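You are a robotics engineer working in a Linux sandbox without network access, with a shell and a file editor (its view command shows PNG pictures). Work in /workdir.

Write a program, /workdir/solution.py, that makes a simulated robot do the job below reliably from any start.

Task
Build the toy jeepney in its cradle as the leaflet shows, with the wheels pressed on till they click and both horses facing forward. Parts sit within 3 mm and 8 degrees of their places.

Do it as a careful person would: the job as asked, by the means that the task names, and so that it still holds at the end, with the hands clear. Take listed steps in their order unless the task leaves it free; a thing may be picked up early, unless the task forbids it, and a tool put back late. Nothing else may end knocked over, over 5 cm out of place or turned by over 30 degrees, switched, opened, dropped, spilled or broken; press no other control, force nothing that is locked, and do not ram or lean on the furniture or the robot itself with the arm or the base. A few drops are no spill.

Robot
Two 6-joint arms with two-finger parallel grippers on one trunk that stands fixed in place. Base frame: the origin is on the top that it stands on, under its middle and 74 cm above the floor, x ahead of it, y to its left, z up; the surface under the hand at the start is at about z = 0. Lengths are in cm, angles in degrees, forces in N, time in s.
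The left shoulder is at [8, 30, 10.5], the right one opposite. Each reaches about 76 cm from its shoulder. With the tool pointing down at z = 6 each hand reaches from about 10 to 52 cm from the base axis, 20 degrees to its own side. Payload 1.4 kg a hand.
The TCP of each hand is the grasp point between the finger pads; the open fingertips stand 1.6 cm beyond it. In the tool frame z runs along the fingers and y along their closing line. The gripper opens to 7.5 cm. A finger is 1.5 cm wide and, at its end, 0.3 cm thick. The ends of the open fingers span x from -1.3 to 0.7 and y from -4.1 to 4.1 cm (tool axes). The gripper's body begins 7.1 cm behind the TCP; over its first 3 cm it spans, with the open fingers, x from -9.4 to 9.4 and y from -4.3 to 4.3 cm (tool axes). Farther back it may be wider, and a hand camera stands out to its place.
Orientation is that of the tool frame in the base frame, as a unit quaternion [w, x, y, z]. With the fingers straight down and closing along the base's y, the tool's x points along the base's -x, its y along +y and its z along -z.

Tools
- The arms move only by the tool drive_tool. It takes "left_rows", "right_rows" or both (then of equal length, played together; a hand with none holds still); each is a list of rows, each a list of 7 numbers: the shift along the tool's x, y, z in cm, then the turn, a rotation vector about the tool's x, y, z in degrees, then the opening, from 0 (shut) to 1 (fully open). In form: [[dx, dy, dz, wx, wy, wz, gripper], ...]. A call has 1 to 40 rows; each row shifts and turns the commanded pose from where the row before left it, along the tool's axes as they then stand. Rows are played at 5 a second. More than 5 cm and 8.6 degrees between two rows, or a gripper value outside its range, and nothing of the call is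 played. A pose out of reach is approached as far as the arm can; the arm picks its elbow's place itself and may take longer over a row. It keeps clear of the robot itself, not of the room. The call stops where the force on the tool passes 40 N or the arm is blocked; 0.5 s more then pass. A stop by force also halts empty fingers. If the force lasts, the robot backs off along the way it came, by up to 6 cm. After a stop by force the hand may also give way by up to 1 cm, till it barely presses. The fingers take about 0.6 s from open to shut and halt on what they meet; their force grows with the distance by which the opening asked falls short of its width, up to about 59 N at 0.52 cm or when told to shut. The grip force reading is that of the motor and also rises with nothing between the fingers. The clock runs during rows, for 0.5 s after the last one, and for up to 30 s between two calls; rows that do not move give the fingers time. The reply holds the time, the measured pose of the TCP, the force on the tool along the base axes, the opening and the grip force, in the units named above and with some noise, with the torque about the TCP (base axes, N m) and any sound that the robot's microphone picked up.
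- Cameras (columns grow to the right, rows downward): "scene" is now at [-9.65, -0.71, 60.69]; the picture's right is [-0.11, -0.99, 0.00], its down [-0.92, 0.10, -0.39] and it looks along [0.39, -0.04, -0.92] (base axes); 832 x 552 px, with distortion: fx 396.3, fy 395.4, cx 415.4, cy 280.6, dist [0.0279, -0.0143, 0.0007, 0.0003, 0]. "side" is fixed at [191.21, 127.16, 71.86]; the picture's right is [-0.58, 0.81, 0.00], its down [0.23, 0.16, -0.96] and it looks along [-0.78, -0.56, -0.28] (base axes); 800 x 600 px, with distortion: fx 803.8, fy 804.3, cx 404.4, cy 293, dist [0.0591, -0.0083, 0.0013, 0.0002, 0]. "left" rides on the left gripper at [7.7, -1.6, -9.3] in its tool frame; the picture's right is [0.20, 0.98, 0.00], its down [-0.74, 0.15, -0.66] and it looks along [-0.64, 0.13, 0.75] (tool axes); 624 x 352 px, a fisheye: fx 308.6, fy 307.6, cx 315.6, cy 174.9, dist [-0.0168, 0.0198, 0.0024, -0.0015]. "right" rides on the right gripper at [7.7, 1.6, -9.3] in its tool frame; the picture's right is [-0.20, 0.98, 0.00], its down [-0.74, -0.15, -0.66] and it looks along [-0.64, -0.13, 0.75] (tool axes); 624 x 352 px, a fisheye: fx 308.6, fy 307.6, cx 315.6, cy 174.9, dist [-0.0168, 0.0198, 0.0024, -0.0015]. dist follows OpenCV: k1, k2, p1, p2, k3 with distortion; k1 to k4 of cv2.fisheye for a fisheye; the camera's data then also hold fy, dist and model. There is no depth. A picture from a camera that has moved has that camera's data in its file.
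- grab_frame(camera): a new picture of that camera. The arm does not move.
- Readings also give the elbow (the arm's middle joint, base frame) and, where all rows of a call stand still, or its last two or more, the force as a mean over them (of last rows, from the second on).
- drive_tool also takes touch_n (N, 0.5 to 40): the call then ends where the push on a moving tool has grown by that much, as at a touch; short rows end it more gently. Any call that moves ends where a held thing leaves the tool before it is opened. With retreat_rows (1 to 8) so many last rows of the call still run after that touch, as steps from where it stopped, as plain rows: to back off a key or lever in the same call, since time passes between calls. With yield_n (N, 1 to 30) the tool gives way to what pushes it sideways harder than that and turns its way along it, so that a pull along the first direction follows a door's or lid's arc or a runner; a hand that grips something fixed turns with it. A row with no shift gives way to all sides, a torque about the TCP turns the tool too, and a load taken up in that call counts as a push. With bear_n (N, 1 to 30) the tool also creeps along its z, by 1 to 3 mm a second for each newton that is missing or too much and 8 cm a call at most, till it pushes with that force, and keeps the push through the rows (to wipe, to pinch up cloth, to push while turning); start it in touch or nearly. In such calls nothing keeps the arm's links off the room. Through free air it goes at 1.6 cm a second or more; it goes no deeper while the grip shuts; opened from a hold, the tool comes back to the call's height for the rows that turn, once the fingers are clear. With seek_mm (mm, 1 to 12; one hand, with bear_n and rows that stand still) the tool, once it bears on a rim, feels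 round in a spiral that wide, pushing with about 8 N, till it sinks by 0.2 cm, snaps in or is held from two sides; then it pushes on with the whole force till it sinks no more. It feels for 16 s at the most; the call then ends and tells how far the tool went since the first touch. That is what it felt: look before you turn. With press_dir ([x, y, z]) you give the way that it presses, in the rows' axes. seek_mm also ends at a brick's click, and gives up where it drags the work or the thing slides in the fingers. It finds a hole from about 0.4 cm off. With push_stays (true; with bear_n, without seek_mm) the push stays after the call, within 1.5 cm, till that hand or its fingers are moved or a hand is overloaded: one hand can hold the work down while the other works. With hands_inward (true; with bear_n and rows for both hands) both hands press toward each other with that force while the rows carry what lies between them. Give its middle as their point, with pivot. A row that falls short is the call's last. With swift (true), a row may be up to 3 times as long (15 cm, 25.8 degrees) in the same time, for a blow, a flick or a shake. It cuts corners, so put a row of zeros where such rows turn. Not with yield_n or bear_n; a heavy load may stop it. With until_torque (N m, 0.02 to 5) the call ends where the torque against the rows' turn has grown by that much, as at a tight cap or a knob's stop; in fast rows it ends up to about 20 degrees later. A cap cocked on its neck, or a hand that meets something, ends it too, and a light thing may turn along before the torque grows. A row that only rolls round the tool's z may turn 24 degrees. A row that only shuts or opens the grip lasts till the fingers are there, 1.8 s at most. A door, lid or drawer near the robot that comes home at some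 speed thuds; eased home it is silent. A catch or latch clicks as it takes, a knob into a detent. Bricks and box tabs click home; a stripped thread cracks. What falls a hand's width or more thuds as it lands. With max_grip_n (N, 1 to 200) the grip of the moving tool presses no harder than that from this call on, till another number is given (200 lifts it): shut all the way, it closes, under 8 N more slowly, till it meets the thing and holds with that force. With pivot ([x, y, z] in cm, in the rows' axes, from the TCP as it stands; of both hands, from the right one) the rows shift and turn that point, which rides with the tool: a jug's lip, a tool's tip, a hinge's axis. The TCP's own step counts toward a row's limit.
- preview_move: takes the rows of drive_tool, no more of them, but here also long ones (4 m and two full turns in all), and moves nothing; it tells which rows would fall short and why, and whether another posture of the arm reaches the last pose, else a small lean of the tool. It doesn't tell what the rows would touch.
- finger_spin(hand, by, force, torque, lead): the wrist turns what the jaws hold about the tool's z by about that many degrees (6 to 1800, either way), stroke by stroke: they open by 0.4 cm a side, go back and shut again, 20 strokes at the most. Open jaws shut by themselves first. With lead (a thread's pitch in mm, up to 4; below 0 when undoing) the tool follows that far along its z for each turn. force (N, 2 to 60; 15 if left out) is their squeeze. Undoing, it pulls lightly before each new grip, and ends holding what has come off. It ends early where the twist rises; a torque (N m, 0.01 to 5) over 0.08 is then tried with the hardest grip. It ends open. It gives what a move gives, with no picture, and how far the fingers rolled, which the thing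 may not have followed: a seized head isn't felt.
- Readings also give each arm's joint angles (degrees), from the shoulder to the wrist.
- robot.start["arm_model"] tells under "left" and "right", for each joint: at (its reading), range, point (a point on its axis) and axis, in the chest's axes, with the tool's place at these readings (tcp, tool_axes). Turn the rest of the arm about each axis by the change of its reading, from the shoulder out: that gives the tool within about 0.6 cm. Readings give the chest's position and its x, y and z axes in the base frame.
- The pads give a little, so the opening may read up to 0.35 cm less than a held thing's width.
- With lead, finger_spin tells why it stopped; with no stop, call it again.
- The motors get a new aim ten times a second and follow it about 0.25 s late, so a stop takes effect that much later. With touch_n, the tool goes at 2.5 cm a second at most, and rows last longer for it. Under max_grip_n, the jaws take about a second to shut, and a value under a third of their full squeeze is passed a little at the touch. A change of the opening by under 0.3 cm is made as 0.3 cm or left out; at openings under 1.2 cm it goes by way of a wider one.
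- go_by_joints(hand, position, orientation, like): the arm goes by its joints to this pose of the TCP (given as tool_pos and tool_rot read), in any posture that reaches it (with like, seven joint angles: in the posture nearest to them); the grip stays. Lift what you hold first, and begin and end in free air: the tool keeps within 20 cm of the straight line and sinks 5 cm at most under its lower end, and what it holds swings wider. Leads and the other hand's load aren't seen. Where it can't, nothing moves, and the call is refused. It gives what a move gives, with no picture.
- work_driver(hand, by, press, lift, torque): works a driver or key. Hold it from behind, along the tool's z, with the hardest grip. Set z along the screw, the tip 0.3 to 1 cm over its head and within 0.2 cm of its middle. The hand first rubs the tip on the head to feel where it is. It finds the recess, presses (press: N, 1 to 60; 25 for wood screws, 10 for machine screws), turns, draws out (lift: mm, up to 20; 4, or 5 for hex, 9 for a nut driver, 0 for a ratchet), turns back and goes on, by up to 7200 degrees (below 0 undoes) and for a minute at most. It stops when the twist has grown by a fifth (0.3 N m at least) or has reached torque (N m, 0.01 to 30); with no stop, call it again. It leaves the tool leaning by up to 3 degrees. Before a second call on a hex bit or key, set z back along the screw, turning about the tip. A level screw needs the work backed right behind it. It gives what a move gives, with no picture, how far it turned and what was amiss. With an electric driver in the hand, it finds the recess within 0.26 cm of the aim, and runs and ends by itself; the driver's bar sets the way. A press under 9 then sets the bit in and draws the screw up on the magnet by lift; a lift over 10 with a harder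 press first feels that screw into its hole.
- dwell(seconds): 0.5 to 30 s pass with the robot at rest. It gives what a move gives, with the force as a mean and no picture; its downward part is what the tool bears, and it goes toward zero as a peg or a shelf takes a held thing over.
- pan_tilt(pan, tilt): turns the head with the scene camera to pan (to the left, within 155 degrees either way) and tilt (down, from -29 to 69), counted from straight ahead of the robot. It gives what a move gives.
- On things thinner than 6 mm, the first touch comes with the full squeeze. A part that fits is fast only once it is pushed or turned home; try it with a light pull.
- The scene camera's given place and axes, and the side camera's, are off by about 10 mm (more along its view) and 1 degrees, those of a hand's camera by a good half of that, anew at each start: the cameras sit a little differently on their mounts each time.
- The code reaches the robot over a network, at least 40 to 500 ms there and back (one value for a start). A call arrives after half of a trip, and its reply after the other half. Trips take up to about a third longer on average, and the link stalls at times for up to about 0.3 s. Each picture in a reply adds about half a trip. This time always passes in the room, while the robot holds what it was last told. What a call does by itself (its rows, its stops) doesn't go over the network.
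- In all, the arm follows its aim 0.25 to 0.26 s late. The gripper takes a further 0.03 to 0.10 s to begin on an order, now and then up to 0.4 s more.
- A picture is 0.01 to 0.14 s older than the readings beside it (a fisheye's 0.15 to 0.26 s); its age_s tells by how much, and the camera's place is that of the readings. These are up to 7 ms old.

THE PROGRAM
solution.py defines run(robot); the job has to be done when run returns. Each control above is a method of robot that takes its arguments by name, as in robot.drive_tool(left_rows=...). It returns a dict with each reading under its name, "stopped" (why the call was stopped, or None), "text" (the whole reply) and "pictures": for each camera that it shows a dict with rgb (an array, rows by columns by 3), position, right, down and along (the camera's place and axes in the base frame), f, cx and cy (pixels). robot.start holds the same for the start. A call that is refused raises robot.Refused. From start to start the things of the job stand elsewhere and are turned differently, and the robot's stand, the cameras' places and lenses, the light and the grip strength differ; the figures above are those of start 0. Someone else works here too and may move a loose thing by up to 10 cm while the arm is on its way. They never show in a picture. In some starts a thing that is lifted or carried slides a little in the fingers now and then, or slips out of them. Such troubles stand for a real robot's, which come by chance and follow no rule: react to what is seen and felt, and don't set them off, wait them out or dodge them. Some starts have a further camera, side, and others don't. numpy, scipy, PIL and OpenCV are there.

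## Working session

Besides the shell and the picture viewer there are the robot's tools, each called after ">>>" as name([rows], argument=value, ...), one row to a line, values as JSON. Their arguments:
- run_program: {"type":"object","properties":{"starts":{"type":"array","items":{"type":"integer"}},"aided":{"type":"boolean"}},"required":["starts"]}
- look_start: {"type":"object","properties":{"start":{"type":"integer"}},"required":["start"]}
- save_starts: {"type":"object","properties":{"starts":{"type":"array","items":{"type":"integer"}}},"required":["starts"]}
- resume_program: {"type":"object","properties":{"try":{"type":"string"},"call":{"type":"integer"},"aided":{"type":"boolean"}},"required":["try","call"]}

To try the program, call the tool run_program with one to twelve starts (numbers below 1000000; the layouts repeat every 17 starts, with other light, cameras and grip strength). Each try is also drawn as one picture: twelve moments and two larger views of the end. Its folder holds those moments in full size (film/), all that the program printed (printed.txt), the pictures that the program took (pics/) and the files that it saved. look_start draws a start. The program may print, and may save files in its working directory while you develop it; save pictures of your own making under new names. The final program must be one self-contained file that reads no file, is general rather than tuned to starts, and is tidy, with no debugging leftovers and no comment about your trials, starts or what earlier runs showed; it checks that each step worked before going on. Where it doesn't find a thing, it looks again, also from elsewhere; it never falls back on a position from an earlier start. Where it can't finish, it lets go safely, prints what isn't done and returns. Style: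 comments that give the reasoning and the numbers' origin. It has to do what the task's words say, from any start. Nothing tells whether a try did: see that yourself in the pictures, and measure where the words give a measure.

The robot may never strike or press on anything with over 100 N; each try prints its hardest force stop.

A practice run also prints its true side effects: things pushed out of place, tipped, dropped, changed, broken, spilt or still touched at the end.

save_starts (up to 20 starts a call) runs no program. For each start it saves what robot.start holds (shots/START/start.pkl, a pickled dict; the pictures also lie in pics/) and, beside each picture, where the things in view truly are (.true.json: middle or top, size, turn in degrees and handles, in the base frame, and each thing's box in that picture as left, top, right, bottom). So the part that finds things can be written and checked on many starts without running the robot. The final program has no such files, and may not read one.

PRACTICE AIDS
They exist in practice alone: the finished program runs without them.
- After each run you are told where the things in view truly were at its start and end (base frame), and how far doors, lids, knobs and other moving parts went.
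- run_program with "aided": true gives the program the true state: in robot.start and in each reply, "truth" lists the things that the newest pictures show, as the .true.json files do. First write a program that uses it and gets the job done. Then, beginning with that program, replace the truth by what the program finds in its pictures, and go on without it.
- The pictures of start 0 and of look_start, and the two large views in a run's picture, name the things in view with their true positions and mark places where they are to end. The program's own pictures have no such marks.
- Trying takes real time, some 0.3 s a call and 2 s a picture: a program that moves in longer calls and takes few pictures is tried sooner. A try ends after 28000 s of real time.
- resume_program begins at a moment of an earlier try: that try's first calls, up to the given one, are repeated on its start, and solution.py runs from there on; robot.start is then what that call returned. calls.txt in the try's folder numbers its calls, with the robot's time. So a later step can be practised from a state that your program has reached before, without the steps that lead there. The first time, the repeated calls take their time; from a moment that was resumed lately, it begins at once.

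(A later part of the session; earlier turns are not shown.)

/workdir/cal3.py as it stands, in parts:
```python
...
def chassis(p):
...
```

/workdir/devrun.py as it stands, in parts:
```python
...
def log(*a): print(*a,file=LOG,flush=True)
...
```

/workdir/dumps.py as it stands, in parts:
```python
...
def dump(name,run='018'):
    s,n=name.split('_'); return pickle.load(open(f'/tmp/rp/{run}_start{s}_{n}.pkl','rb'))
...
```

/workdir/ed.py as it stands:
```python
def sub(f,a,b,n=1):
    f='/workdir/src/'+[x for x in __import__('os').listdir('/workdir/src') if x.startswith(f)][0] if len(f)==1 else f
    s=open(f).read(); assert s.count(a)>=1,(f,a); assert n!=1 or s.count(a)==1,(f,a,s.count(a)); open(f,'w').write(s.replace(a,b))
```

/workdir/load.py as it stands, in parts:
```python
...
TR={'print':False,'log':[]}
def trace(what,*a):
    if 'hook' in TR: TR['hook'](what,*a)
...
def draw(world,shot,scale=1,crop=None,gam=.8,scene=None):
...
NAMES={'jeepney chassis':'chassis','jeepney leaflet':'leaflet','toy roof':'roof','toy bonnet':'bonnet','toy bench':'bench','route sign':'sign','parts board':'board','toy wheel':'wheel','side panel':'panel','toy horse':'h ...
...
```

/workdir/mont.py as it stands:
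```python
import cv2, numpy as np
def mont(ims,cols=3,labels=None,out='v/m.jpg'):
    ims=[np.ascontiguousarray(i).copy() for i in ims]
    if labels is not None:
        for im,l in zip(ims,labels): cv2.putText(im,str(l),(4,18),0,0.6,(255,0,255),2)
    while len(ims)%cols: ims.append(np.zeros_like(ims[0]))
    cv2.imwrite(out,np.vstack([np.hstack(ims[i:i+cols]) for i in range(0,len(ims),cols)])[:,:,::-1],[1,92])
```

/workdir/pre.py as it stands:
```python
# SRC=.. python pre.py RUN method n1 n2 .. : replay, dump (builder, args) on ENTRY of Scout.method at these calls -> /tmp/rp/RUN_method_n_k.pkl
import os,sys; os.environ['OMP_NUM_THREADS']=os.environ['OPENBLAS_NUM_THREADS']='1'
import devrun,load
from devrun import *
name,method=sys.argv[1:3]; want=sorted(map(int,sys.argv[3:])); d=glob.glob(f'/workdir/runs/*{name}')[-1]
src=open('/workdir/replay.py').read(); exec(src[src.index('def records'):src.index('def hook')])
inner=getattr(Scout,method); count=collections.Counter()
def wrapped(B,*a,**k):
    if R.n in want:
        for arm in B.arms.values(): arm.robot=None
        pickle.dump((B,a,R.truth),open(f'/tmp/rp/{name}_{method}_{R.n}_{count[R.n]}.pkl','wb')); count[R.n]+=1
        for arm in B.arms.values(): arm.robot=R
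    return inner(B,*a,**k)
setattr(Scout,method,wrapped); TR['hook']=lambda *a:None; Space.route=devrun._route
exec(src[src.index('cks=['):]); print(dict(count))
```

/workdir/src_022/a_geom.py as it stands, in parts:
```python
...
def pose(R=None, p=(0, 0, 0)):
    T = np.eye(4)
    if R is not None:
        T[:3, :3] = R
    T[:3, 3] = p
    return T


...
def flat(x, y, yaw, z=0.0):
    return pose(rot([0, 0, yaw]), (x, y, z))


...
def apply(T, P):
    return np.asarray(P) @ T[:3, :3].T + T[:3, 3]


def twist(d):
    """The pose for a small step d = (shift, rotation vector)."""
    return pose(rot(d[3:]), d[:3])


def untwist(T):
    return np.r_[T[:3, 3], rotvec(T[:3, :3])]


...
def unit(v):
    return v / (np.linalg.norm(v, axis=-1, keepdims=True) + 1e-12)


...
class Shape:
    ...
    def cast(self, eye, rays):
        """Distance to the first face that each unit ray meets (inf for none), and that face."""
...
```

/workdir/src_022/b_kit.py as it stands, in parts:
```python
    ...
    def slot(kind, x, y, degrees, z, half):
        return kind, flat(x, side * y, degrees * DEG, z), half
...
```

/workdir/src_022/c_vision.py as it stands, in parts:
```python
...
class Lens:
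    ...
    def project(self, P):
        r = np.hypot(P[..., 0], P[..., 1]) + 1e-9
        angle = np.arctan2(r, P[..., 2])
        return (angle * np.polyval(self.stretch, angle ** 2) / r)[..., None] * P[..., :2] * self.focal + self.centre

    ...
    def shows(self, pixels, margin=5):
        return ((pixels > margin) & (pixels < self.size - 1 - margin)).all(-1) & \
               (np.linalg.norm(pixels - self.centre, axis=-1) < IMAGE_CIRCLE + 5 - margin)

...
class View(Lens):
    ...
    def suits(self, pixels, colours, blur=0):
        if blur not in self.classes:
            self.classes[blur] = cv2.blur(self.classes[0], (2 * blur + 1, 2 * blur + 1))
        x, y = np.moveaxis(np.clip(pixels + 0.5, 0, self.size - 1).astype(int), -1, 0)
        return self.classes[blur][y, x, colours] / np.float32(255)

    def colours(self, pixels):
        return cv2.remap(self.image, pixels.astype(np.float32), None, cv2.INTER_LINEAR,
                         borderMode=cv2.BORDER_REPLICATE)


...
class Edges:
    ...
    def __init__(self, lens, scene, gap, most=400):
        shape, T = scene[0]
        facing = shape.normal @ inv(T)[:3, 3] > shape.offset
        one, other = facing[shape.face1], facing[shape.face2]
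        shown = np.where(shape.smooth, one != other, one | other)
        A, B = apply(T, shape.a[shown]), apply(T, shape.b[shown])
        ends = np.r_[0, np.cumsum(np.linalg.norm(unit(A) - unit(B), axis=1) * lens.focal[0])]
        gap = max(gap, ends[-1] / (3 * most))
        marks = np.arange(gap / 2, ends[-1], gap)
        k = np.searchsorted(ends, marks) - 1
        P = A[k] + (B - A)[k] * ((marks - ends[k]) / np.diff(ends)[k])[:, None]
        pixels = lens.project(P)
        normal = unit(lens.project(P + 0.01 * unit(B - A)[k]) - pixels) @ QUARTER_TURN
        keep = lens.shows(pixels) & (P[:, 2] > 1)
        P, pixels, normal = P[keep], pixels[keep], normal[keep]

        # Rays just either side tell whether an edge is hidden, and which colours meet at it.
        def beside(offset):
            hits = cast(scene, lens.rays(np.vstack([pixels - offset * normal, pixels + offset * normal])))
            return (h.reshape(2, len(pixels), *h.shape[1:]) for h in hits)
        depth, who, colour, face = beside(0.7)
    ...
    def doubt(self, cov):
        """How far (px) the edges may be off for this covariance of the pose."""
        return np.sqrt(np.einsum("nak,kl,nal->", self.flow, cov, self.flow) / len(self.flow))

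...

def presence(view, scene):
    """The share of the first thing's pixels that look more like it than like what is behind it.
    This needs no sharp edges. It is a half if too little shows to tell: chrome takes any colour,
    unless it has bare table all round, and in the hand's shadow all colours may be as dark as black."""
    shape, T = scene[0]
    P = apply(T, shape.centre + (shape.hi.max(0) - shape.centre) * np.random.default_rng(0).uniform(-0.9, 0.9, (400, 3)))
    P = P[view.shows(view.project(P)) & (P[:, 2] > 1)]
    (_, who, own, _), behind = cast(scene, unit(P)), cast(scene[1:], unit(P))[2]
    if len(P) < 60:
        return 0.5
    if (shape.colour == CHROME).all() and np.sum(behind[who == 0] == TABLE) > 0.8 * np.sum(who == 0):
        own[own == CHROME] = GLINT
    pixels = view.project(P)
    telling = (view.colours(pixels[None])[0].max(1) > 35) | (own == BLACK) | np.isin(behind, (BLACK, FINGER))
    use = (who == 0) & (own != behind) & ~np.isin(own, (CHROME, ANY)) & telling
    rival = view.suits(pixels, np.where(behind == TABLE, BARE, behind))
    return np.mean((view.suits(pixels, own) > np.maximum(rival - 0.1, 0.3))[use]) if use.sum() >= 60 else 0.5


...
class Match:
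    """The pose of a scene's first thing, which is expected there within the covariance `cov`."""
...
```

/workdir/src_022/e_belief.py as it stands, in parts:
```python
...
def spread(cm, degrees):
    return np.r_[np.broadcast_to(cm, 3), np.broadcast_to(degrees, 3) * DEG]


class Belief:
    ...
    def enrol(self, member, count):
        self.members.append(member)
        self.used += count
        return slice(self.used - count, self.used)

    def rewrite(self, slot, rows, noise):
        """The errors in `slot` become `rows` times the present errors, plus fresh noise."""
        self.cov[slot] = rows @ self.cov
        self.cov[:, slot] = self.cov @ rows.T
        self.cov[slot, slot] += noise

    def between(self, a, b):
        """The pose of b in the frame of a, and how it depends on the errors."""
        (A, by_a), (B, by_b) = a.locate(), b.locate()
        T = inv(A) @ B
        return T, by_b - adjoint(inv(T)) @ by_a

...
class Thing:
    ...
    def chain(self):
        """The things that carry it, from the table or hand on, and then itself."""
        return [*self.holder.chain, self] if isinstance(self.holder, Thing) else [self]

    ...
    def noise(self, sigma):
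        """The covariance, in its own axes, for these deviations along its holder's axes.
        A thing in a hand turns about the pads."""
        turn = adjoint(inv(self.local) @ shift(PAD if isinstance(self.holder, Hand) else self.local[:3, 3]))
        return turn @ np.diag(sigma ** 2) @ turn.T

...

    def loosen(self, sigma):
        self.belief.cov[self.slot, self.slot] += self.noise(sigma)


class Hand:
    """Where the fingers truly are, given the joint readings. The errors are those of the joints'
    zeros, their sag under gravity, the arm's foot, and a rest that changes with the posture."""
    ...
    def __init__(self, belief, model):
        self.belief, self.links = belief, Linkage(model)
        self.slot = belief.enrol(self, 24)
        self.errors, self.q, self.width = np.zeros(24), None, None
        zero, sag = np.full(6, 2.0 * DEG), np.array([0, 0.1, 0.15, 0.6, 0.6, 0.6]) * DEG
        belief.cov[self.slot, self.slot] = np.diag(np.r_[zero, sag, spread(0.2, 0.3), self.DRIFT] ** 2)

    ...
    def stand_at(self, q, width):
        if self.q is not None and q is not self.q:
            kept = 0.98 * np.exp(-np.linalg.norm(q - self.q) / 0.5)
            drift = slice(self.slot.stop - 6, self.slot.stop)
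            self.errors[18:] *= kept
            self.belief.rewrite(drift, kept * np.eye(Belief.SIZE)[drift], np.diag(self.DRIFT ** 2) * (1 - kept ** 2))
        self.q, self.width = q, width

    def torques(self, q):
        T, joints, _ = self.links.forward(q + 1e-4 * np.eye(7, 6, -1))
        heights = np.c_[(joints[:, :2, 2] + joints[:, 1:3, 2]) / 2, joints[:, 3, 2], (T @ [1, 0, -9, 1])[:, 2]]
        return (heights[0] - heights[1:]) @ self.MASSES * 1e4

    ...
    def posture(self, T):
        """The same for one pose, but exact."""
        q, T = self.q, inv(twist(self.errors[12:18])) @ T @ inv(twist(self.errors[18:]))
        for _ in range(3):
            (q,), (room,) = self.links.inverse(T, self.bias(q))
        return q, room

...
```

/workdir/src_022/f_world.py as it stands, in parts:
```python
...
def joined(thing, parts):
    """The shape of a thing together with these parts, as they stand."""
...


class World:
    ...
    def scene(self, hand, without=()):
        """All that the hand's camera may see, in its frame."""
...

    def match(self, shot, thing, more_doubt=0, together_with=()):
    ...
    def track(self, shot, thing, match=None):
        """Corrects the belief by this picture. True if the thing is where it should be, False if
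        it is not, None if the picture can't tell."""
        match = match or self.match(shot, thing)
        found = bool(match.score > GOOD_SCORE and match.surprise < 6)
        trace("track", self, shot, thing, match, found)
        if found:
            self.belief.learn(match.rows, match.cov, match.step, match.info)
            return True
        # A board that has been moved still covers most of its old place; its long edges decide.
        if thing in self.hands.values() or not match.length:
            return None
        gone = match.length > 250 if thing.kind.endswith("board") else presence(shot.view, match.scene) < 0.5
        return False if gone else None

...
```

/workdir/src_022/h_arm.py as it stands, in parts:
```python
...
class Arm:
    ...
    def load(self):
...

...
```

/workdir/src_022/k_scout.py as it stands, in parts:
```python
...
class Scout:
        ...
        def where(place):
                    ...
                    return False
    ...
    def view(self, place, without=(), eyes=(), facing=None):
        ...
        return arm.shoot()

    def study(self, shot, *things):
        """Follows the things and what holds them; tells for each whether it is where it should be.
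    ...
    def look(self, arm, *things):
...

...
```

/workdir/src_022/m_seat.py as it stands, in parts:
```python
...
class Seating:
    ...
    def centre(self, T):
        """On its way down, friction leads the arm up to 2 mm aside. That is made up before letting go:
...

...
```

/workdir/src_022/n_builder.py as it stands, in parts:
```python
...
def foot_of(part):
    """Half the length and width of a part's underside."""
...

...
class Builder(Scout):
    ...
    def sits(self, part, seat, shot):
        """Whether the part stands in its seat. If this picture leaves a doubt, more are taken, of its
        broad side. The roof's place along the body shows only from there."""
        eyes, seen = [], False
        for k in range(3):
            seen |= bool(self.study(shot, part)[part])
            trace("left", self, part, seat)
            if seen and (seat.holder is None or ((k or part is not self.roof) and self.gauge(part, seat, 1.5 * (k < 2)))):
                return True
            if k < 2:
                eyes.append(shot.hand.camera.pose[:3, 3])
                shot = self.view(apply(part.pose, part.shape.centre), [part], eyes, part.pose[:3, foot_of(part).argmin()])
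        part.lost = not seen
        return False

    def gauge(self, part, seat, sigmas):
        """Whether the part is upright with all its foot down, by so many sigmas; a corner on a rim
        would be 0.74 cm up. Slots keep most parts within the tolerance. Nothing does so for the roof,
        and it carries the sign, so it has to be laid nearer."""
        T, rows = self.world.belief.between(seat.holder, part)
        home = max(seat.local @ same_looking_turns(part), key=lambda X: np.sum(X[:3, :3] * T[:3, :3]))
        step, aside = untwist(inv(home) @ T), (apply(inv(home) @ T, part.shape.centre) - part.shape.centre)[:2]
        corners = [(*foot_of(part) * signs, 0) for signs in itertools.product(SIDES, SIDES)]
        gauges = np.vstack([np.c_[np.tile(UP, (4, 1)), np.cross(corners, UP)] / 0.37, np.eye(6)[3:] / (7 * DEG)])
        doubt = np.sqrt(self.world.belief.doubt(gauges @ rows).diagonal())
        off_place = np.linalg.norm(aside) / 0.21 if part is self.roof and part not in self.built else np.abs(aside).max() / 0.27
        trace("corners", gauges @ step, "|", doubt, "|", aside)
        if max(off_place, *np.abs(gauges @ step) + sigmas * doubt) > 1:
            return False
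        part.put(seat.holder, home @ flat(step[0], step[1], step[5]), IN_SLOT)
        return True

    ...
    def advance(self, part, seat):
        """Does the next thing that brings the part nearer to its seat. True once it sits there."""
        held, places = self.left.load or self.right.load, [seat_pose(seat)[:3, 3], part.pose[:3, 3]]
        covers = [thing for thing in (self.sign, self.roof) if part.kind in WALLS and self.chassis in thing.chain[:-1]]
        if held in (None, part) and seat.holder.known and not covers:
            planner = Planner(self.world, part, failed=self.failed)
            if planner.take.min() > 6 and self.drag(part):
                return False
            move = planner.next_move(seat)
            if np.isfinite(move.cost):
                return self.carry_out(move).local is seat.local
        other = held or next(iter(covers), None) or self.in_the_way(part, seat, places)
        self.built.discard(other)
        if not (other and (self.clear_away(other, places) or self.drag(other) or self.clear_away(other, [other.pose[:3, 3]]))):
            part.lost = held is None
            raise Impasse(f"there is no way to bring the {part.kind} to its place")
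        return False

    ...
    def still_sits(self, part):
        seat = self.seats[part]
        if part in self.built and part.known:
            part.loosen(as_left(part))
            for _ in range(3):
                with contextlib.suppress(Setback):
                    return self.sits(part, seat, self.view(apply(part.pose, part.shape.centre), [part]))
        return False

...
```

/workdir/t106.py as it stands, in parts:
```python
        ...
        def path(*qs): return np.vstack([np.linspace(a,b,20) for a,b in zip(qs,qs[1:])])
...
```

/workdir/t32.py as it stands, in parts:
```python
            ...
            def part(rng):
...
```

View /workdir/v/m.jpg

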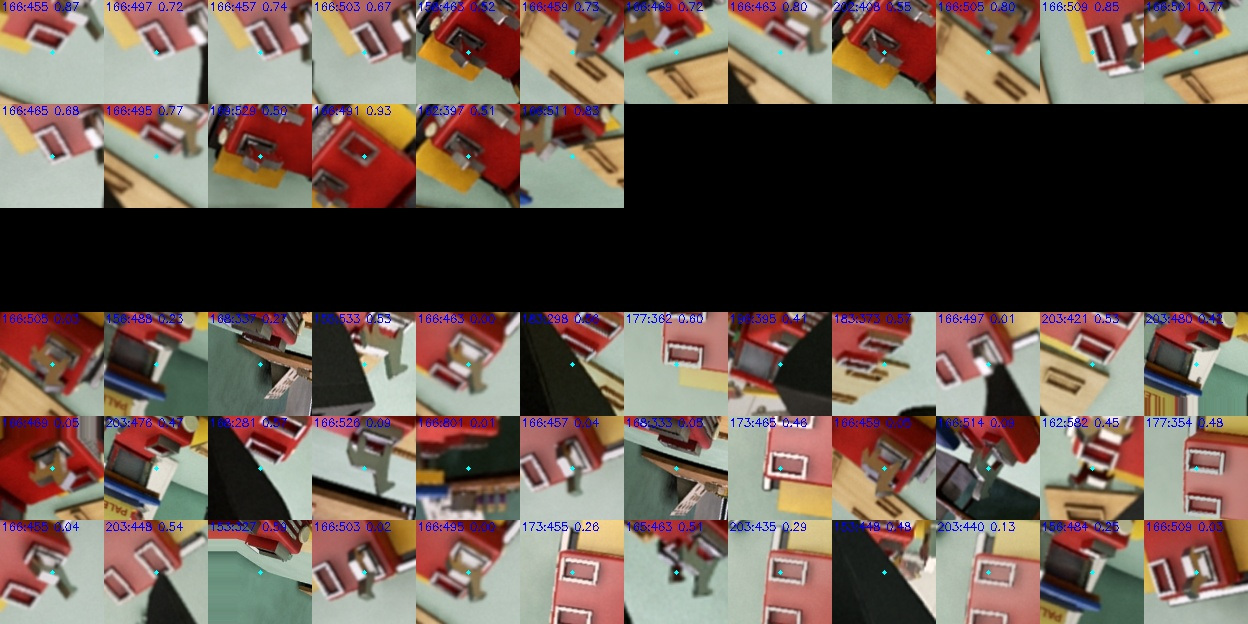

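```bash
cd /workdir && export OMP_NUM_THREADS=1 OPENBLAS_NUM_THREADS=1; for d in runs/019_* runs/020_* runs/022_*; do echo -n "$(basename $d | cut -c10-):$(grep -c -E 'MOVE|   drag' $d/log.txt) "; done; echo
cat > e140.py <<'EOF'
from ed import sub
sub('c','''def presence(view, scene):
''','''def silhouette(view, scene):
    """Pixels that the first thing should cover, its colour class at each, and that of what is behind it."""
    shape, T = scene[0]
    P = apply(T, shape.centre + (shape.hi.max(0) - shape.centre) * np.random.default_rng(0).uniform(-0.9, 0.9, (400, 3)))
    P = P[view.shows(view.project(P)) & (P[:, 2] > 1)]
    (_, who, own, _), behind = cast(scene, unit(P)), cast(scene[1:], unit(P))[2]
    return view.project(P)[who == 0], own[who == 0], behind[who == 0]


def shows_through(view, scene):
    """Whether red paint or bare table shows where a chrome thing should hide it. What the chrome
    mirrors passes for them on about half of its pixels at most."""
    pixels, _, behind = silhouette(view, scene)
    alike = view.suits(pixels, np.where(behind == TABLE, BARE, behind))[np.isin(behind, (RED, TABLE))]
    return len(alike) >= 40 and np.mean(alike > 0.5) > 0.6


def presence(view, scene):
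''')
sub('c','''    shape, T = scene[0]
    P = apply(T, shape.centre + (shape.hi.max(0) - shape.centre) * np.random.default_rng(0).uniform(-0.9, 0.9, (400, 3)))
    P = P[view.shows(view.project(P)) & (P[:, 2] > 1)]
    (_, who, own, _), behind = cast(scene, unit(P)), cast(scene[1:], unit(P))[2]
    if len(P) < 60:
        return 0.5
    if (shape.colour == CHROME).all() and np.sum(behind[who == 0] == TABLE) > 0.8 * np.sum(who == 0):
        own[own == CHROME] = GLINT
    pixels = view.project(P)
    telling = (view.colours(pixels[None])[0].max(1) > 35) | (own == BLACK) | np.isin(behind, (BLACK, FINGER))
    use = (who == 0) & (own != behind) & ~np.isin(own, (CHROME, ANY)) & telling
''','''    pixels, own, behind = silhouette(view, scene)
    if len(pixels) < 60:
        return 0.5
    if (scene[0][0].colour == CHROME).all() and np.mean(behind == TABLE) > 0.8:
        own[:] = GLINT
    telling = (view.colours(pixels[None])[0].max(1) > 35) | (own == BLACK) | np.isin(behind, (BLACK, FINGER))
    use = (own != behind) & ~np.isin(own, (CHROME, ANY)) & telling
''')
sub('f','''        found = bool(match.score > GOOD_SCORE and match.surprise < 6)
        trace("track", self, shot, thing, match, found)
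        if found:
''','''        found = bool(match.score > GOOD_SCORE and match.surprise < 6)
        trace("track", self, shot, thing, match, found)
        # The chrome rim of an empty socket on the bonnet has edges enough to pass for a horse.
        if thing.kind == "horse" and thing.holder in self.things and thing.holder.kind == "bonnet" \\
                and shows_through(shot.view, match.scene):
            trace("empty socket")
            return False
        if found:
''')
sub('e','''    def torques(self, q):
''','''    def loosen(self, sigma):
        """More doubt about where the hand is, for as long as it stays in about this posture."""
        self.belief.cov[self.drift, self.drift] += np.diag(sigma ** 2)

    def torques(self, q):
''')
sub('e','''            drift = slice(self.slot.stop - 6, self.slot.stop)
            self.errors[18:] *= kept
            self.belief.rewrite(drift, kept * np.eye(Belief.SIZE)[drift], np.diag(self.DRIFT ** 2) * (1 - kept ** 2))
''','''            self.errors[18:] *= kept
            self.belief.rewrite(self.drift, kept * np.eye(Belief.SIZE)[self.drift], np.diag(self.DRIFT ** 2) * (1 - kept ** 2))
''')
sub('e','''        self.slot = belief.enrol(self, 24)
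''','''        self.slot = belief.enrol(self, 24)
        self.drift = slice(self.slot.stop - 6, self.slot.stop)
''')
sub('n','''                shot = self.view(apply(part.pose, part.shape.centre), [part], eyes, part.pose[:3, foot_of(part).argmin()])
        part.lost = not seen
        return False
''','''                shot = self.inspect(part, eyes, part.pose[:3, foot_of(part).argmin()])
        part.lost = not seen
        return False

    def inspect(self, part, eyes=(), facing=None):
        """A picture for judging a part. That is to be done by the jeepney round it: in a posture far
        from its usual ones, the arm may be off by more than the tolerance."""
        shot = self.view(apply(part.pose, part.shape.centre), [part], eyes, facing)
        if self.chassis in part.chain:
            shot.hand.loosen(spread(0.5, 0.7))
        return shot
''')
sub('n','''self.sits(part, seat, self.view(apply(part.pose, part.shape.centre), [part]))''','''self.sits(part, seat, self.inspect(part))''')
sub('n','''        would be 0.74 cm up. Slots keep most parts within the tolerance. Nothing does so for the roof,
        and it carries the sign, so it has to be laid nearer."""
''','''        would be 0.74 cm up. Slots and pegs keep a part that is down within the tolerance, unless it
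        stands beside them, 1 cm off; so a smaller offset only calls for another look. Nothing holds
        the roof so, and it carries the sign, so it has to be laid nearer."""
''')
sub('n','''        off_place = np.linalg.norm(aside) / 0.21 if part is self.roof and part not in self.built else np.abs(aside).max() / 0.27
''','''        off_place = np.abs(aside).max() / (0.27 if sigmas or part is self.roof else 0.7)
        if part is self.roof and part not in self.built:
            off_place = np.linalg.norm(aside) / 0.21
''')
sub('n','''home @ flat(step[0], step[1], step[5]), IN_SLOT)''','''home @ flat(*np.clip(step[:2], -0.25, 0.25), step[5]), IN_SLOT)''')
sub('n','''        covers = [thing for thing in (self.sign, self.roof) if part.kind in WALLS and self.chassis in thing.chain[:-1]]
''','''        covers = [thing for thing in (self.sign, self.roof) if part.kind in WALLS and self.chassis in thing.chain[:-1]]
        covers += [thing for thing in self.world.things if thing.known and thing.kind == "horse" and thing.holder is part]
''')
EOF
python e140.py && rm -f /tmp/rp/* && cat > dl.sh <<'EOF'
# dump the inspection pictures of a run (from step 8 on)
r=$1; d=$(ls -d runs/*$r); n0=$(awk '/CHECKPOINT 8 /{print $4}' $d/log.txt)
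ns=$(awk -v a=$n0 '$1+0>a && $1+0<560 && /LEFT/{print $1}' $d/log.txt | tr '\n' ' ')
SRC=src_022 python pre.py $r study $ns > /dev/null 2>&1
EOF
(for r in 199 196 200 193; do bash dl.sh 022_start$r; done & for r in 201 203 202 190; do bash dl.sh 022_start$r; done; wait); ls /tmp/rp | wc -l; du -sh /tmp/rp
```

```text
153:16 155:21 156:24 157:14 158:23 161:21 162:17 165:17 166:25 167:18 168:17 169:20 171:19 173:23 174:16 175:23 176:16 177:16 179:19 180:12 181:18 183:17 186:22 191:17 187:17 189:21 190:24 192:10 193:16 195:19 196:22 199:48 200:25 201:18 202:18 203:20 
202
1.3G	/tmp/rp
```

```bash
cd /workdir && export OMP_NUM_THREADS=1 OPENBLAS_NUM_THREADS=1; cat > t141.py <<'EOF'
# re-run study on dumped inspection pictures, with the camera loosened in several ways
from load import *
import load
TR['hook']=lambda *a:None
NM={v:k for k,v in NAMES.items()}
def err(B,th,truth):
    ch=[t for t in truth if 'chassis' in t['name']]; c=[t for t in truth if NAMES.get(t['name'])==th.kind]
    if not ch or not c: return np.full(3,np.nan)
    C=flat(*ch[0]['centre'][:2],ch[0]['yaw']*DEG); p=apply(inv(B.chassis.pose)@th.pose,th.shape.centre)-(B.chassis.shape.centre[0],0,0)
    t=min(c,key=lambda t:np.linalg.norm(apply(inv(C),t['centre'])-p)); return p-apply(inv(C),t['centre'])
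res=[]
for f in sorted(glob.glob('/tmp/rp/*_study_*'))[int(sys.argv[1])::2]:
    row=[]
    for sig in (None,(0.5,0.7)):
        B,a,truth=pickle.load(open(f,'rb')); shot=a[0]
        if len(a)<2 or shot.width<7 or B.chassis not in a[1].chain: break
        for h in B.world.hands.values(): h.drift=slice(h.slot.stop-6,h.slot.stop)
        if sig: shot.hand.loosen(spread(*sig))
        th=a[1]; found=B.study(*a); T,rows=B.world.belief.between(th.holder,th)
        row.append((err(B,th,truth),np.sqrt(B.world.belief.doubt(rows).diagonal()[:3]),found[th]))
    if row: res.append((os.path.basename(f)[9:-6],th.kind,shot.hand.name,row))
pickle.dump(res,open(f'/tmp/t141_{sys.argv[1]}.pkl','wb'))
EOF
time (python t141.py 0 & python t141.py 1; wait); cat > t142.py <<'EOF'
import pickle,numpy as np
res=sorted(sum((pickle.load(open(f'/tmp/t141_{k}.pkl','rb')) for k in (0,1)),[]),key=lambda r:r[0])
print(len(res))
for j in range(len(res[0][3])):
    E=np.array([r[3][j][0] for r in res]); S=np.array([r[3][j][1] for r in res])
    print(j,'median |e|',np.nanmedian(np.abs(E),0).round(3),'90%',np.nanpercentile(np.abs(E),90,0).round(2),'sigma',np.median(S,0).round(3),'found',np.mean([bool(r[3][j][2]) for r in res]).round(3))
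for r in res:
    if max(np.abs(x[0]).max() for x in r[3])>0.3 or len({bool(x[2]) for x in r[3]})>1: print(r[0],r[1],r[2],*[f'{x[0].round(2)} {x[2]}' for x in r[3]])
EOF
python t142.py
```

```text
Traceback (most recent call last):
  File "/workdir/t141.py", line 19, in <module>
    th=a[1]; found=B.study(*a); T,rows=B.world.belief.between(th.holder,th)
                   ~~~~~~~^^^^
  File "/workdir/src/k_scout.py", line 152, in study
    world.track(shot, shot.hand)
    ~~~~~~~~~~~^^^^^^^^^^^^^^^^^
  File "/workdir/src/f_world.py", line 99, in track
    if thing.kind == "horse" and thing.holder in self.things and thing.holder.kind == "bonnet" \
       ^^^^^^^^^^
AttributeError: 'Hand' object has no attribute 'kind'
Traceback (most recent call last):
  File "/workdir/t141.py", line 19, in <module>
    th=a[1]; found=B.study(*a); T,rows=B.world.belief.between(th.holder,th)
                   ~~~~~~~^^^^
  File "/workdir/src/k_scout.py", line 152, in study
    world.track(shot, shot.hand)
    ~~~~~~~~~~~^^^^^^^^^^^^^^^^^
  File "/workdir/src/f_world.py", line 99, in track
    if thing.kind == "horse" and thing.holder in self.things and thing.holder.kind == "bonnet" \
       ^^^^^^^^^^
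AttributeError: 'Hand' object has no attribute 'kind'

real	0m0.930s
user	0m1.299s
sys	0m0.200s
Traceback (most recent call last):
  File "/workdir/t142.py", line 2, in <module>
    res=sorted(sum((pickle.load(open(f'/tmp/t141_{k}.pkl','rb')) for k in (0,1)),[]),key=lambda r:r[0])
               ~~~^^^^^^^^^^^^^^^^^^^^^^^^^^^^^^^^^^^^^^^^^^^^^^^^^^^^^^^^^^^^^^^^^^
  File "/workdir/t142.py", line 2, in <genexpr>
    res=sorted(sum((pickle.load(open(f'/tmp/t141_{k}.pkl','rb')) for k in (0,1)),[]),key=lambda r:r[0])
                                ~~~~^^^^^^^^^^^^^^^^^^^^^^^^^^^
FileNotFoundError: [Errno 2] No such file or directory: '/tmp/t141_0.pkl'
```

```bash
cd /workdir && export OMP_NUM_THREADS=1 OPENBLAS_NUM_THREADS=1; python - <<'EOF'
from ed import sub
sub('e','''    MASSES = np.array([1.3, 1.0, 0.7, 0.8]) * 0.098     # upper arm, forearm, wrist, hand; N m per cm
''','''    MASSES = np.array([1.3, 1.0, 0.7, 0.8]) * 0.098     # upper arm, forearm, wrist, hand; N m per cm
    kind = "hand"
''')
sub('f','''thing.kind == "horse" and thing.holder in self.things and thing.holder.kind == "bonnet" \\
                and shows_through(shot.view, match.scene):''','''thing.kind == "horse" and thing.holder and thing.holder.kind == "bonnet" and shows_through(shot.view, match.scene):''')
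sub('f','''if thing in self.hands.values() or not match.length:''','''if thing.kind == "hand" or not match.length:''')
EOF
time (python t141.py 0 & python t141.py 1; wait); python t142.py
```

```text
145
0 median |e| [0.061 0.062 0.06 ] 90% [0.18 0.16 0.15] sigma [0.051 0.05  0.093] found 0.979
1 median |e| [0.047 0.056 0.055] 90% [0.17 0.15 0.15] sigma [0.056 0.053 0.103] found 0.986
193_study_351 sign left [-0.12 -0.35 -0.12] True [-0.08 -0.06  0.05] True
193_study_359 horse left [-0.04 -0.04 -0.1 ] None [-0.07 -0.01 -0.05] True
196_study_427 panel left [-0.4   0.07  0.49] True [-0.02 -0.    0.07] True
199_study_286 panel right [-0.95 -0.01  0.21] True [-1.   -0.02  0.26] True
199_study_288 panel right [-0.96 -0.    0.16] True [-0.88  0.02  0.15] True
203_study_421 roof left [-0.09  0.02  0.09] True [-0.08 -0.66  0.02] True
real	1m27.105s
user	2m41.853s
sys	0m2.458s
```

```bash
cd /workdir && export OMP_NUM_THREADS=1 OPENBLAS_NUM_THREADS=1; cat > t143.py <<'EOF'
from load import *
def hook(what,*a):
    if what=='track': W,shot,t,m,f=a; log.append(f"{getattr(t,'kind','hand')}{'' if f else '!'} {m.score:.2f}/{getattr(m,'surprise',0):.1f}/{m.length:.0f}"+(f' {m.step[:3].round(2)}' if t.kind=='chassis' and m.length else ''))
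    if what=='empty socket': log.append('EMPTY')
TR['hook']=hook; ims=[]
for n in sys.argv[1:]:
  for sig in (None,(0.5,0.7)):
    B,a,truth=pickle.load(open(f'/tmp/rp/022_start{n.split(":")[0]}_study_{n.split(":")[1]}_0.pkl','rb')); shot=a[0]; W=B.world; log=[]
    for h in B.world.hands.values(): h.drift=slice(h.slot.stop-6,h.slot.stop)
    if sig: shot.hand.loosen(spread(*sig))
    B.study(*a); t=a[1]
    print(n,sig,t.kind,(inv(B.chassis.pose)@t.pose)[:3,3].round(2),', '.join(l for l in log if not l.endswith('/0')))
    if sig: ims.append(draw(None,Shot(None,None,None,shot.view),1,None,.75,W.scene(shot.hand)))
mont(ims,2,sys.argv[1:])
EOF
python t143.py 199:511 199:554 199:558 199:286 199:288 203:421
```

```text
Traceback (most recent call last):
  File "/workdir/t143.py", line 8, in <module>
    B,a,truth=pickle.load(open(f'/tmp/rp/022_start{n.split(":")[0]}_study_{n.split(":")[1]}_0.pkl','rb')); shot=a[0]; W=B.world; log=[]
                          ~~~~^^^^^^^^^^^^^^^^^^^^^^^^^^^^^^^^^^^^^^^^^^^^^^^^^^^^^^^^^^^^^^^^^^^^^^^^^^
FileNotFoundError: [Errno 2] No such file or directory: '/tmp/rp/022_start199_study_511_0.pkl'
```

View /workdir/v/m.jpg

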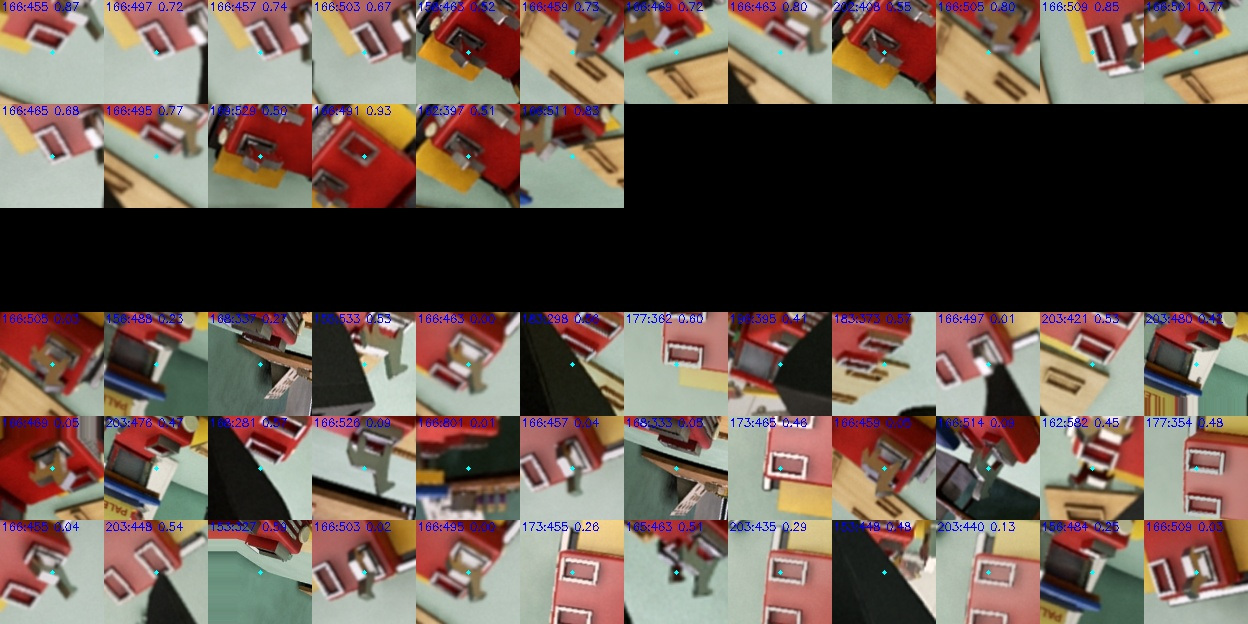

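```bash
cd /workdir && export OMP_NUM_THREADS=1 OPENBLAS_NUM_THREADS=1; ls /tmp/rp | cut -c10-12 | sort | uniq -c | tr '\n' ' '; SRC=src_022 python pre.py 022_start199 study 511 513 552 554 556 558 2>&1 | tail -1;  python t143.py 199:511 199:554 199:558 199:286 199:288 203:421
```

```text
     24 190      22 193      44 196      10 199      12 200      32 201      27 202      31 203 {511: 1, 513: 1, 552: 1, 554: 1, 556: 1, 558: 1}
199:511 None horse [-11.67   1.27   8.26] hand 0.46/0.7/769, chassis! 0.04/1.2/109 [ 0.2  -0.08 -0.02], bonnet! 0.28/2.5/316, horse 0.54/4.5/46
199:511 (0.5, 0.7) horse [-10.6    1.6    8.24] hand 0.46/0.7/769, chassis 0.51/3.0/1761 [-1.63 -0.54 -0.17], chassis 0.36/1.1/142 [-0.13 -0.09  0.12], bonnet 0.61/0.9/317, horse 0.62/0.8/50
199:554 None bonnet [-9.4  -0.17  4.87] hand 0.58/1.0/787, roof 0.55/2.4/650, chassis! 0.33/2.3/190 [ 0.06 -0.26 -0.1 ], sign 0.65/0.8/83, bonnet 0.50/1.4/318, right board 0.69/3.8/440
199:554 (0.5, 0.7) bonnet [-9.31 -0.03  4.81] hand 0.58/1.0/787, chassis 0.36/1.5/1737 [-0.5  -0.49  0.12], roof 0.59/0.9/643, chassis! 0.31/0.8/214 [-0.02 -0.04 -0.03], sign 0.65/0.8/87, bonnet 0.53/2.6/297, right board 0.73/3.0/443
199:558 None bonnet [-9.27  0.15  4.8 ] hand 0.48/0.7/664, roof 0.70/1.6/1017, wheel 0.38/5.3/454, panel 0.43/2.1/288, chassis! 0.34/1.9/250 [-0.04 -0.08 -0.01], windscreen 0.60/0.4/77, sign! 0.07/0.2/67, bonnet 0.49/1.4/400, right board 0.80/2.6/156
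199:558 (0.5, 0.7) bonnet [-9.1   0.64  4.67] hand 0.48/0.7/664, chassis 0.49/1.5/2755 [-0.56 -0.35 -0.06], roof 0.68/1.5/1037, wheel 0.59/1.5/476, panel 0.44/2.9/289, chassis! 0.35/1.3/262 [-0.   -0.03 -0.03], windscreen 0.62/0.6/80, sign! 0.05/0.8/69, bonnet 0.68/1.0/371, right board 0.81/1.3/153
199:286 None panel [ 3.88 -3.61  5.42] hand 0.58/1.6/799, chassis! 0.28/0.6/2769 [ 0.53 -0.04  0.7 ], chassis 0.36/1.6/459 [ 2.01  0.54 -0.22], wheel! 0.07/1.0/284, bench! 0.04/1.0/258, windscreen! 0.02/0.3/166, bench! 0.02/0.2/104, panel 0.42/3.9/943, right board 0.51/2.5/494
199:286 (0.5, 0.7) panel [ 3.84 -3.63  5.48] hand 0.58/1.6/799, chassis! 0.29/0.7/2740 [ 0.6  -0.14  0.76], chassis 0.35/2.0/443 [ 1.97  0.88 -0.86], wheel! 0.37/6.3/316, bench! 0.03/0.4/260, windscreen! 0.10/0.8/156, bench! 0.01/0.1/49, panel 0.40/4.6/911, right board 0.51/2.9/496
199:288 None panel [ 3.89 -3.6   5.38] hand 0.40/0.8/912, chassis! 0.28/2.4/355 [-0.29  0.36  0.2 ], panel 0.36/4.5/600, right board 0.55/3.4/374, sign 0.95/3.4/79
199:288 (0.5, 0.7) panel [ 3.96 -3.56  5.37] hand 0.40/0.8/912, chassis! 0.34/4.0/1679 [-2.6   1.05 -0.31], chassis! 0.31/2.5/353 [-1.37  0.77 -0.17], panel 0.37/2.8/605, right board 0.56/2.8/381, sign 0.80/3.7/76
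203:421 None roof [ 3.28  0.15 10.54] hand 0.75/0.4/910, bonnet 0.61/1.3/652, panel 0.36/1.1/382, chassis! 0.34/1.5/316 [ 0.02  0.05 -0.04], wheel 0.66/1.4/202, windscreen! 0.31/0.2/20, bench! 0.01/0.0/22, roof 0.62/1.7/1808, horse 0.70/1.0/54
203:421 (0.5, 0.7) roof [ 3.29 -0.53 10.48] hand 0.75/0.4/910, chassis 0.52/0.6/3508 [ 0.03  0.25 -0.03], bonnet 0.61/0.6/675, panel 0.42/1.5/450, chassis 0.49/3.0/244 [0.05 0.75 0.02], wheel! 0.04/0.6/213, windscreen! 0.13/0.2/27, bench! 0.03/0.0/23, wheel! 0.16/1.2/53, roof 0.64/2.7/1763, horse 0.70/1.0/54
```

View /workdir/v/m.jpg

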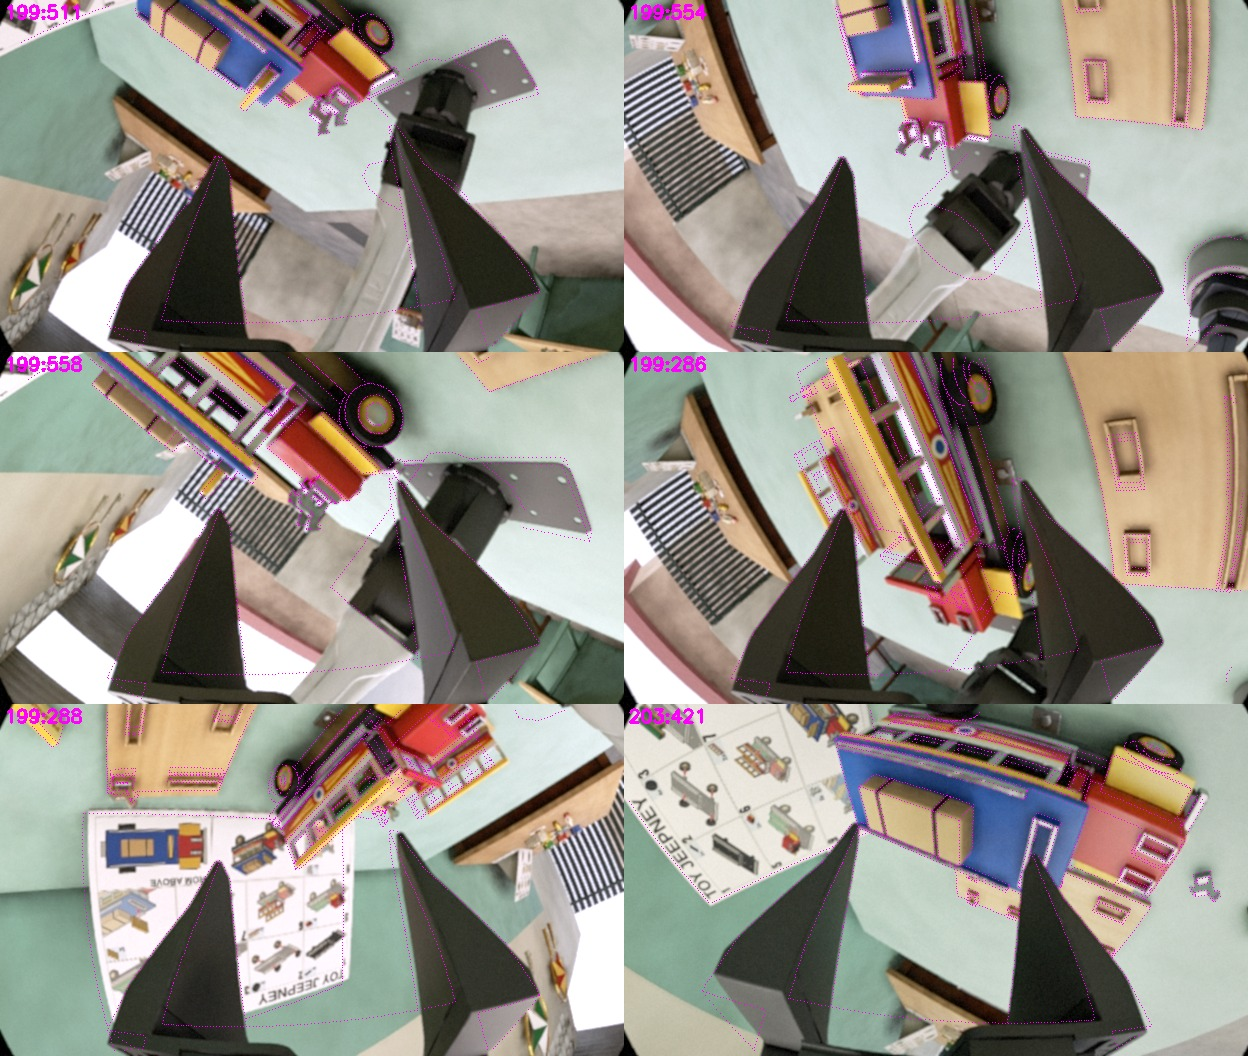

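```bash
cd /workdir && export OMP_NUM_THREADS=1 OPENBLAS_NUM_THREADS=1; cat > t144.py <<'EOF'
from load import *
TR['hook']=lambda *a:None
for n in sys.argv[1:]:
    B,a,truth=pickle.load(open(f'/tmp/rp/022_start{n.split(":")[0]}_study_{n.split(":")[1]}_0.pkl','rb')); shot=a[0]; W=B.world; ch=B.chassis
    for h in W.hands.values(): h.drift=slice(h.slot.stop-6,h.slot.stop)
    W.track(shot,shot.hand)
    built=[t for t in W.things if t.known and ch in t.chain[:-1]]
    T,rows=W.belief.between(shot.hand.camera,ch); cov=W.belief.doubt(rows); print(n,np.sqrt(cov.diagonal())/spread(1,1))
    sc=[(joined(ch,built),T)]+W.scene(shot.hand,[ch,*built])
    for cm,deg in ((0.15,0.5),(0.5,1),(1,2),(2,3)):
        c=cov+ch.noise(spread(cm,deg)); m=Match(shot.view,sc,c); print('  ',cm,f'{m.score:.2f}/{m.surprise:.1f}/{m.length:.0f} {m.step[:3].round(2)} {(m.step[3:]/DEG).round(1)}')
    c=cov+ch.noise(spread(.15,.5)); rng=np.random.default_rng(0); t0=time.time(); out=[]
    for k in range(10):
        st=rng.multivariate_normal(np.zeros(6),c*1.5); m=Match(shot.view,[(sc[0][0],T@twist(st))]+sc[1:],c/2); d=untwist(inv(T)@m.pose); out.append((m.score,d))
    for s,d in sorted(out,key=lambda x:-x[0])[:5]: print('     multi',f'{s:.2f}',d[:3].round(2),(d[3:]/DEG).round(1))
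    print(time.time()-t0)
EOF
python t144.py 199:286 199:288; grep -h "look" runs/02[02]_*/log.txt | grep -E "chassis!? [0-9.]+/[0-9.]+/[0-9]+, .*chassis!? " | sed -E 's/.*look (hand!? [^ ]+ )?//' | grep -E "^chassis" | awk '{split($2,a,"/"); b=int(a[1]*20); h[b]++} END{for(k=0;k<20;k++) if(h[k]) printf "%.2f:%d ", k/20,h[k]; print ""}'
```

```text
199:286 [2.59 1.79 3.29 3.69 2.32 2.95]
   0.15 0.28/0.7/2777 [ 0.63 -0.16  0.8 ] [ 0.1 -0.7 -1.1]
   0.5 0.30/0.8/2744 [ 0.62 -0.17  0.77] [-0.1 -1.  -1.2]
   1 0.27/0.5/2557 [0.53 0.06 0.72] [ 1.6 -0.2 -1.1]
   2 0.28/0.5/2710 [ 0.56 -0.19  0.73] [-0.6 -0.9 -1.2]
     multi 0.30 [ 0.48 -0.12  0.75] [-0.  -0.1 -0.7]
     multi 0.29 [ 0.55 -0.04  0.71] [ 0.5 -0.7 -1.1]
     multi 0.29 [ 0.43 -0.28  0.74] [-1.1 -0.1 -0.4]
     multi 0.28 [ 0.42 -0.14  0.71] [-0.3  0.2 -0.4]
     multi 0.28 [0.96 0.05 0.42] [ 0.6 -4.2 -2.3]
1.7262864112854004
199:288 [0.36 0.28 0.36 0.54 0.58 0.49]
   0.15 0.21/3.1/1704 [-0.69  0.68 -0.09] [1.  1.3 0.1]
   0.5 0.35/4.5/1700 [-2.46  1.16 -0.53] [0.4 1.3 0.4]
   1 0.40/3.7/1742 [-3.2   0.48  0.39] [2.2 3.6 2.1]
   2 0.41/2.3/1661 [-3.2   0.54  0.46] [3.2 3.3 2.3]
     multi 0.19 [-0.51  0.73 -0.17] [0.8 1.5 0.3]
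     multi 0.18 [-0.33  0.58 -0.01] [0.9 1.3 0.3]
     multi 0.18 [-0.53  0.45  0.13] [ 1.2  0.5 -0.7]
     multi 0.16 [-0.57  0.49 -0.06] [ 0.3  0.8 -0.1]
     multi 0.16 [-0.61  0.25  0.12] [ 0.5  1.1 -0.2]
1.3733305931091309
0.25:1 0.35:1 0.45:2 0.55:1 0.65:2 
```

```bash
cd /workdir && export OMP_NUM_THREADS=1 OPENBLAS_NUM_THREADS=1; cat > t145.py <<'EOF'
from load import *
TR['hook']=lambda *a:None
B,a,truth=pickle.load(open(f'/tmp/rp/022_start199_study_286_0.pkl','rb')); shot=a[0]; W=B.world; ch=B.chassis
for h in W.hands.values(): h.drift=slice(h.slot.stop-6,h.slot.stop)
W.track(shot,shot.hand); built=[t for t in W.things if t.known and ch in t.chain[:-1]]
m=W.match(shot,ch,ch.noise(spread(.15,.5)),built)
mont([draw(None,Shot(None,None,None,shot.view),2,(100,0,330,300),.75,[(m.scene[0][0],m.pose)]+m.scene[1:3]),draw(None,Shot(None,None,None,shot.view),2,(100,0,330,300),.75,[])],2,['a','b'])
print([(t.kind,(inv(ch.pose)@t.pose)[:3,3].round(2)) for t in built])
EOF
python t145.py; grep -c " r rows" runs/022_start199/log.txt; awk '$1+0<290 && / r rows/{print $1}' runs/022_start199/log.txt | tr '\n' ' '
```

```text
[('bonnet', array([-8.84,  0.02,  4.78])), ('bench', array([ 5.66, -1.97,  4.78])), ('bench', array([5.71, 1.93, 4.77])), ('wheel', array([-8.87,  5.11,  3.01])), ('wheel', array([7.09, 5.1 , 3.01])), ('windscreen', array([-4.43, -0.04,  4.77])), ('wheel', array([-8.9 , -5.11,  3.03])), ('wheel', array([ 7.09, -5.09,  3.01])), ('panel', array([ 4.19, -3.54,  5.29]))]
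249
1 2 21 285 287 289 
```

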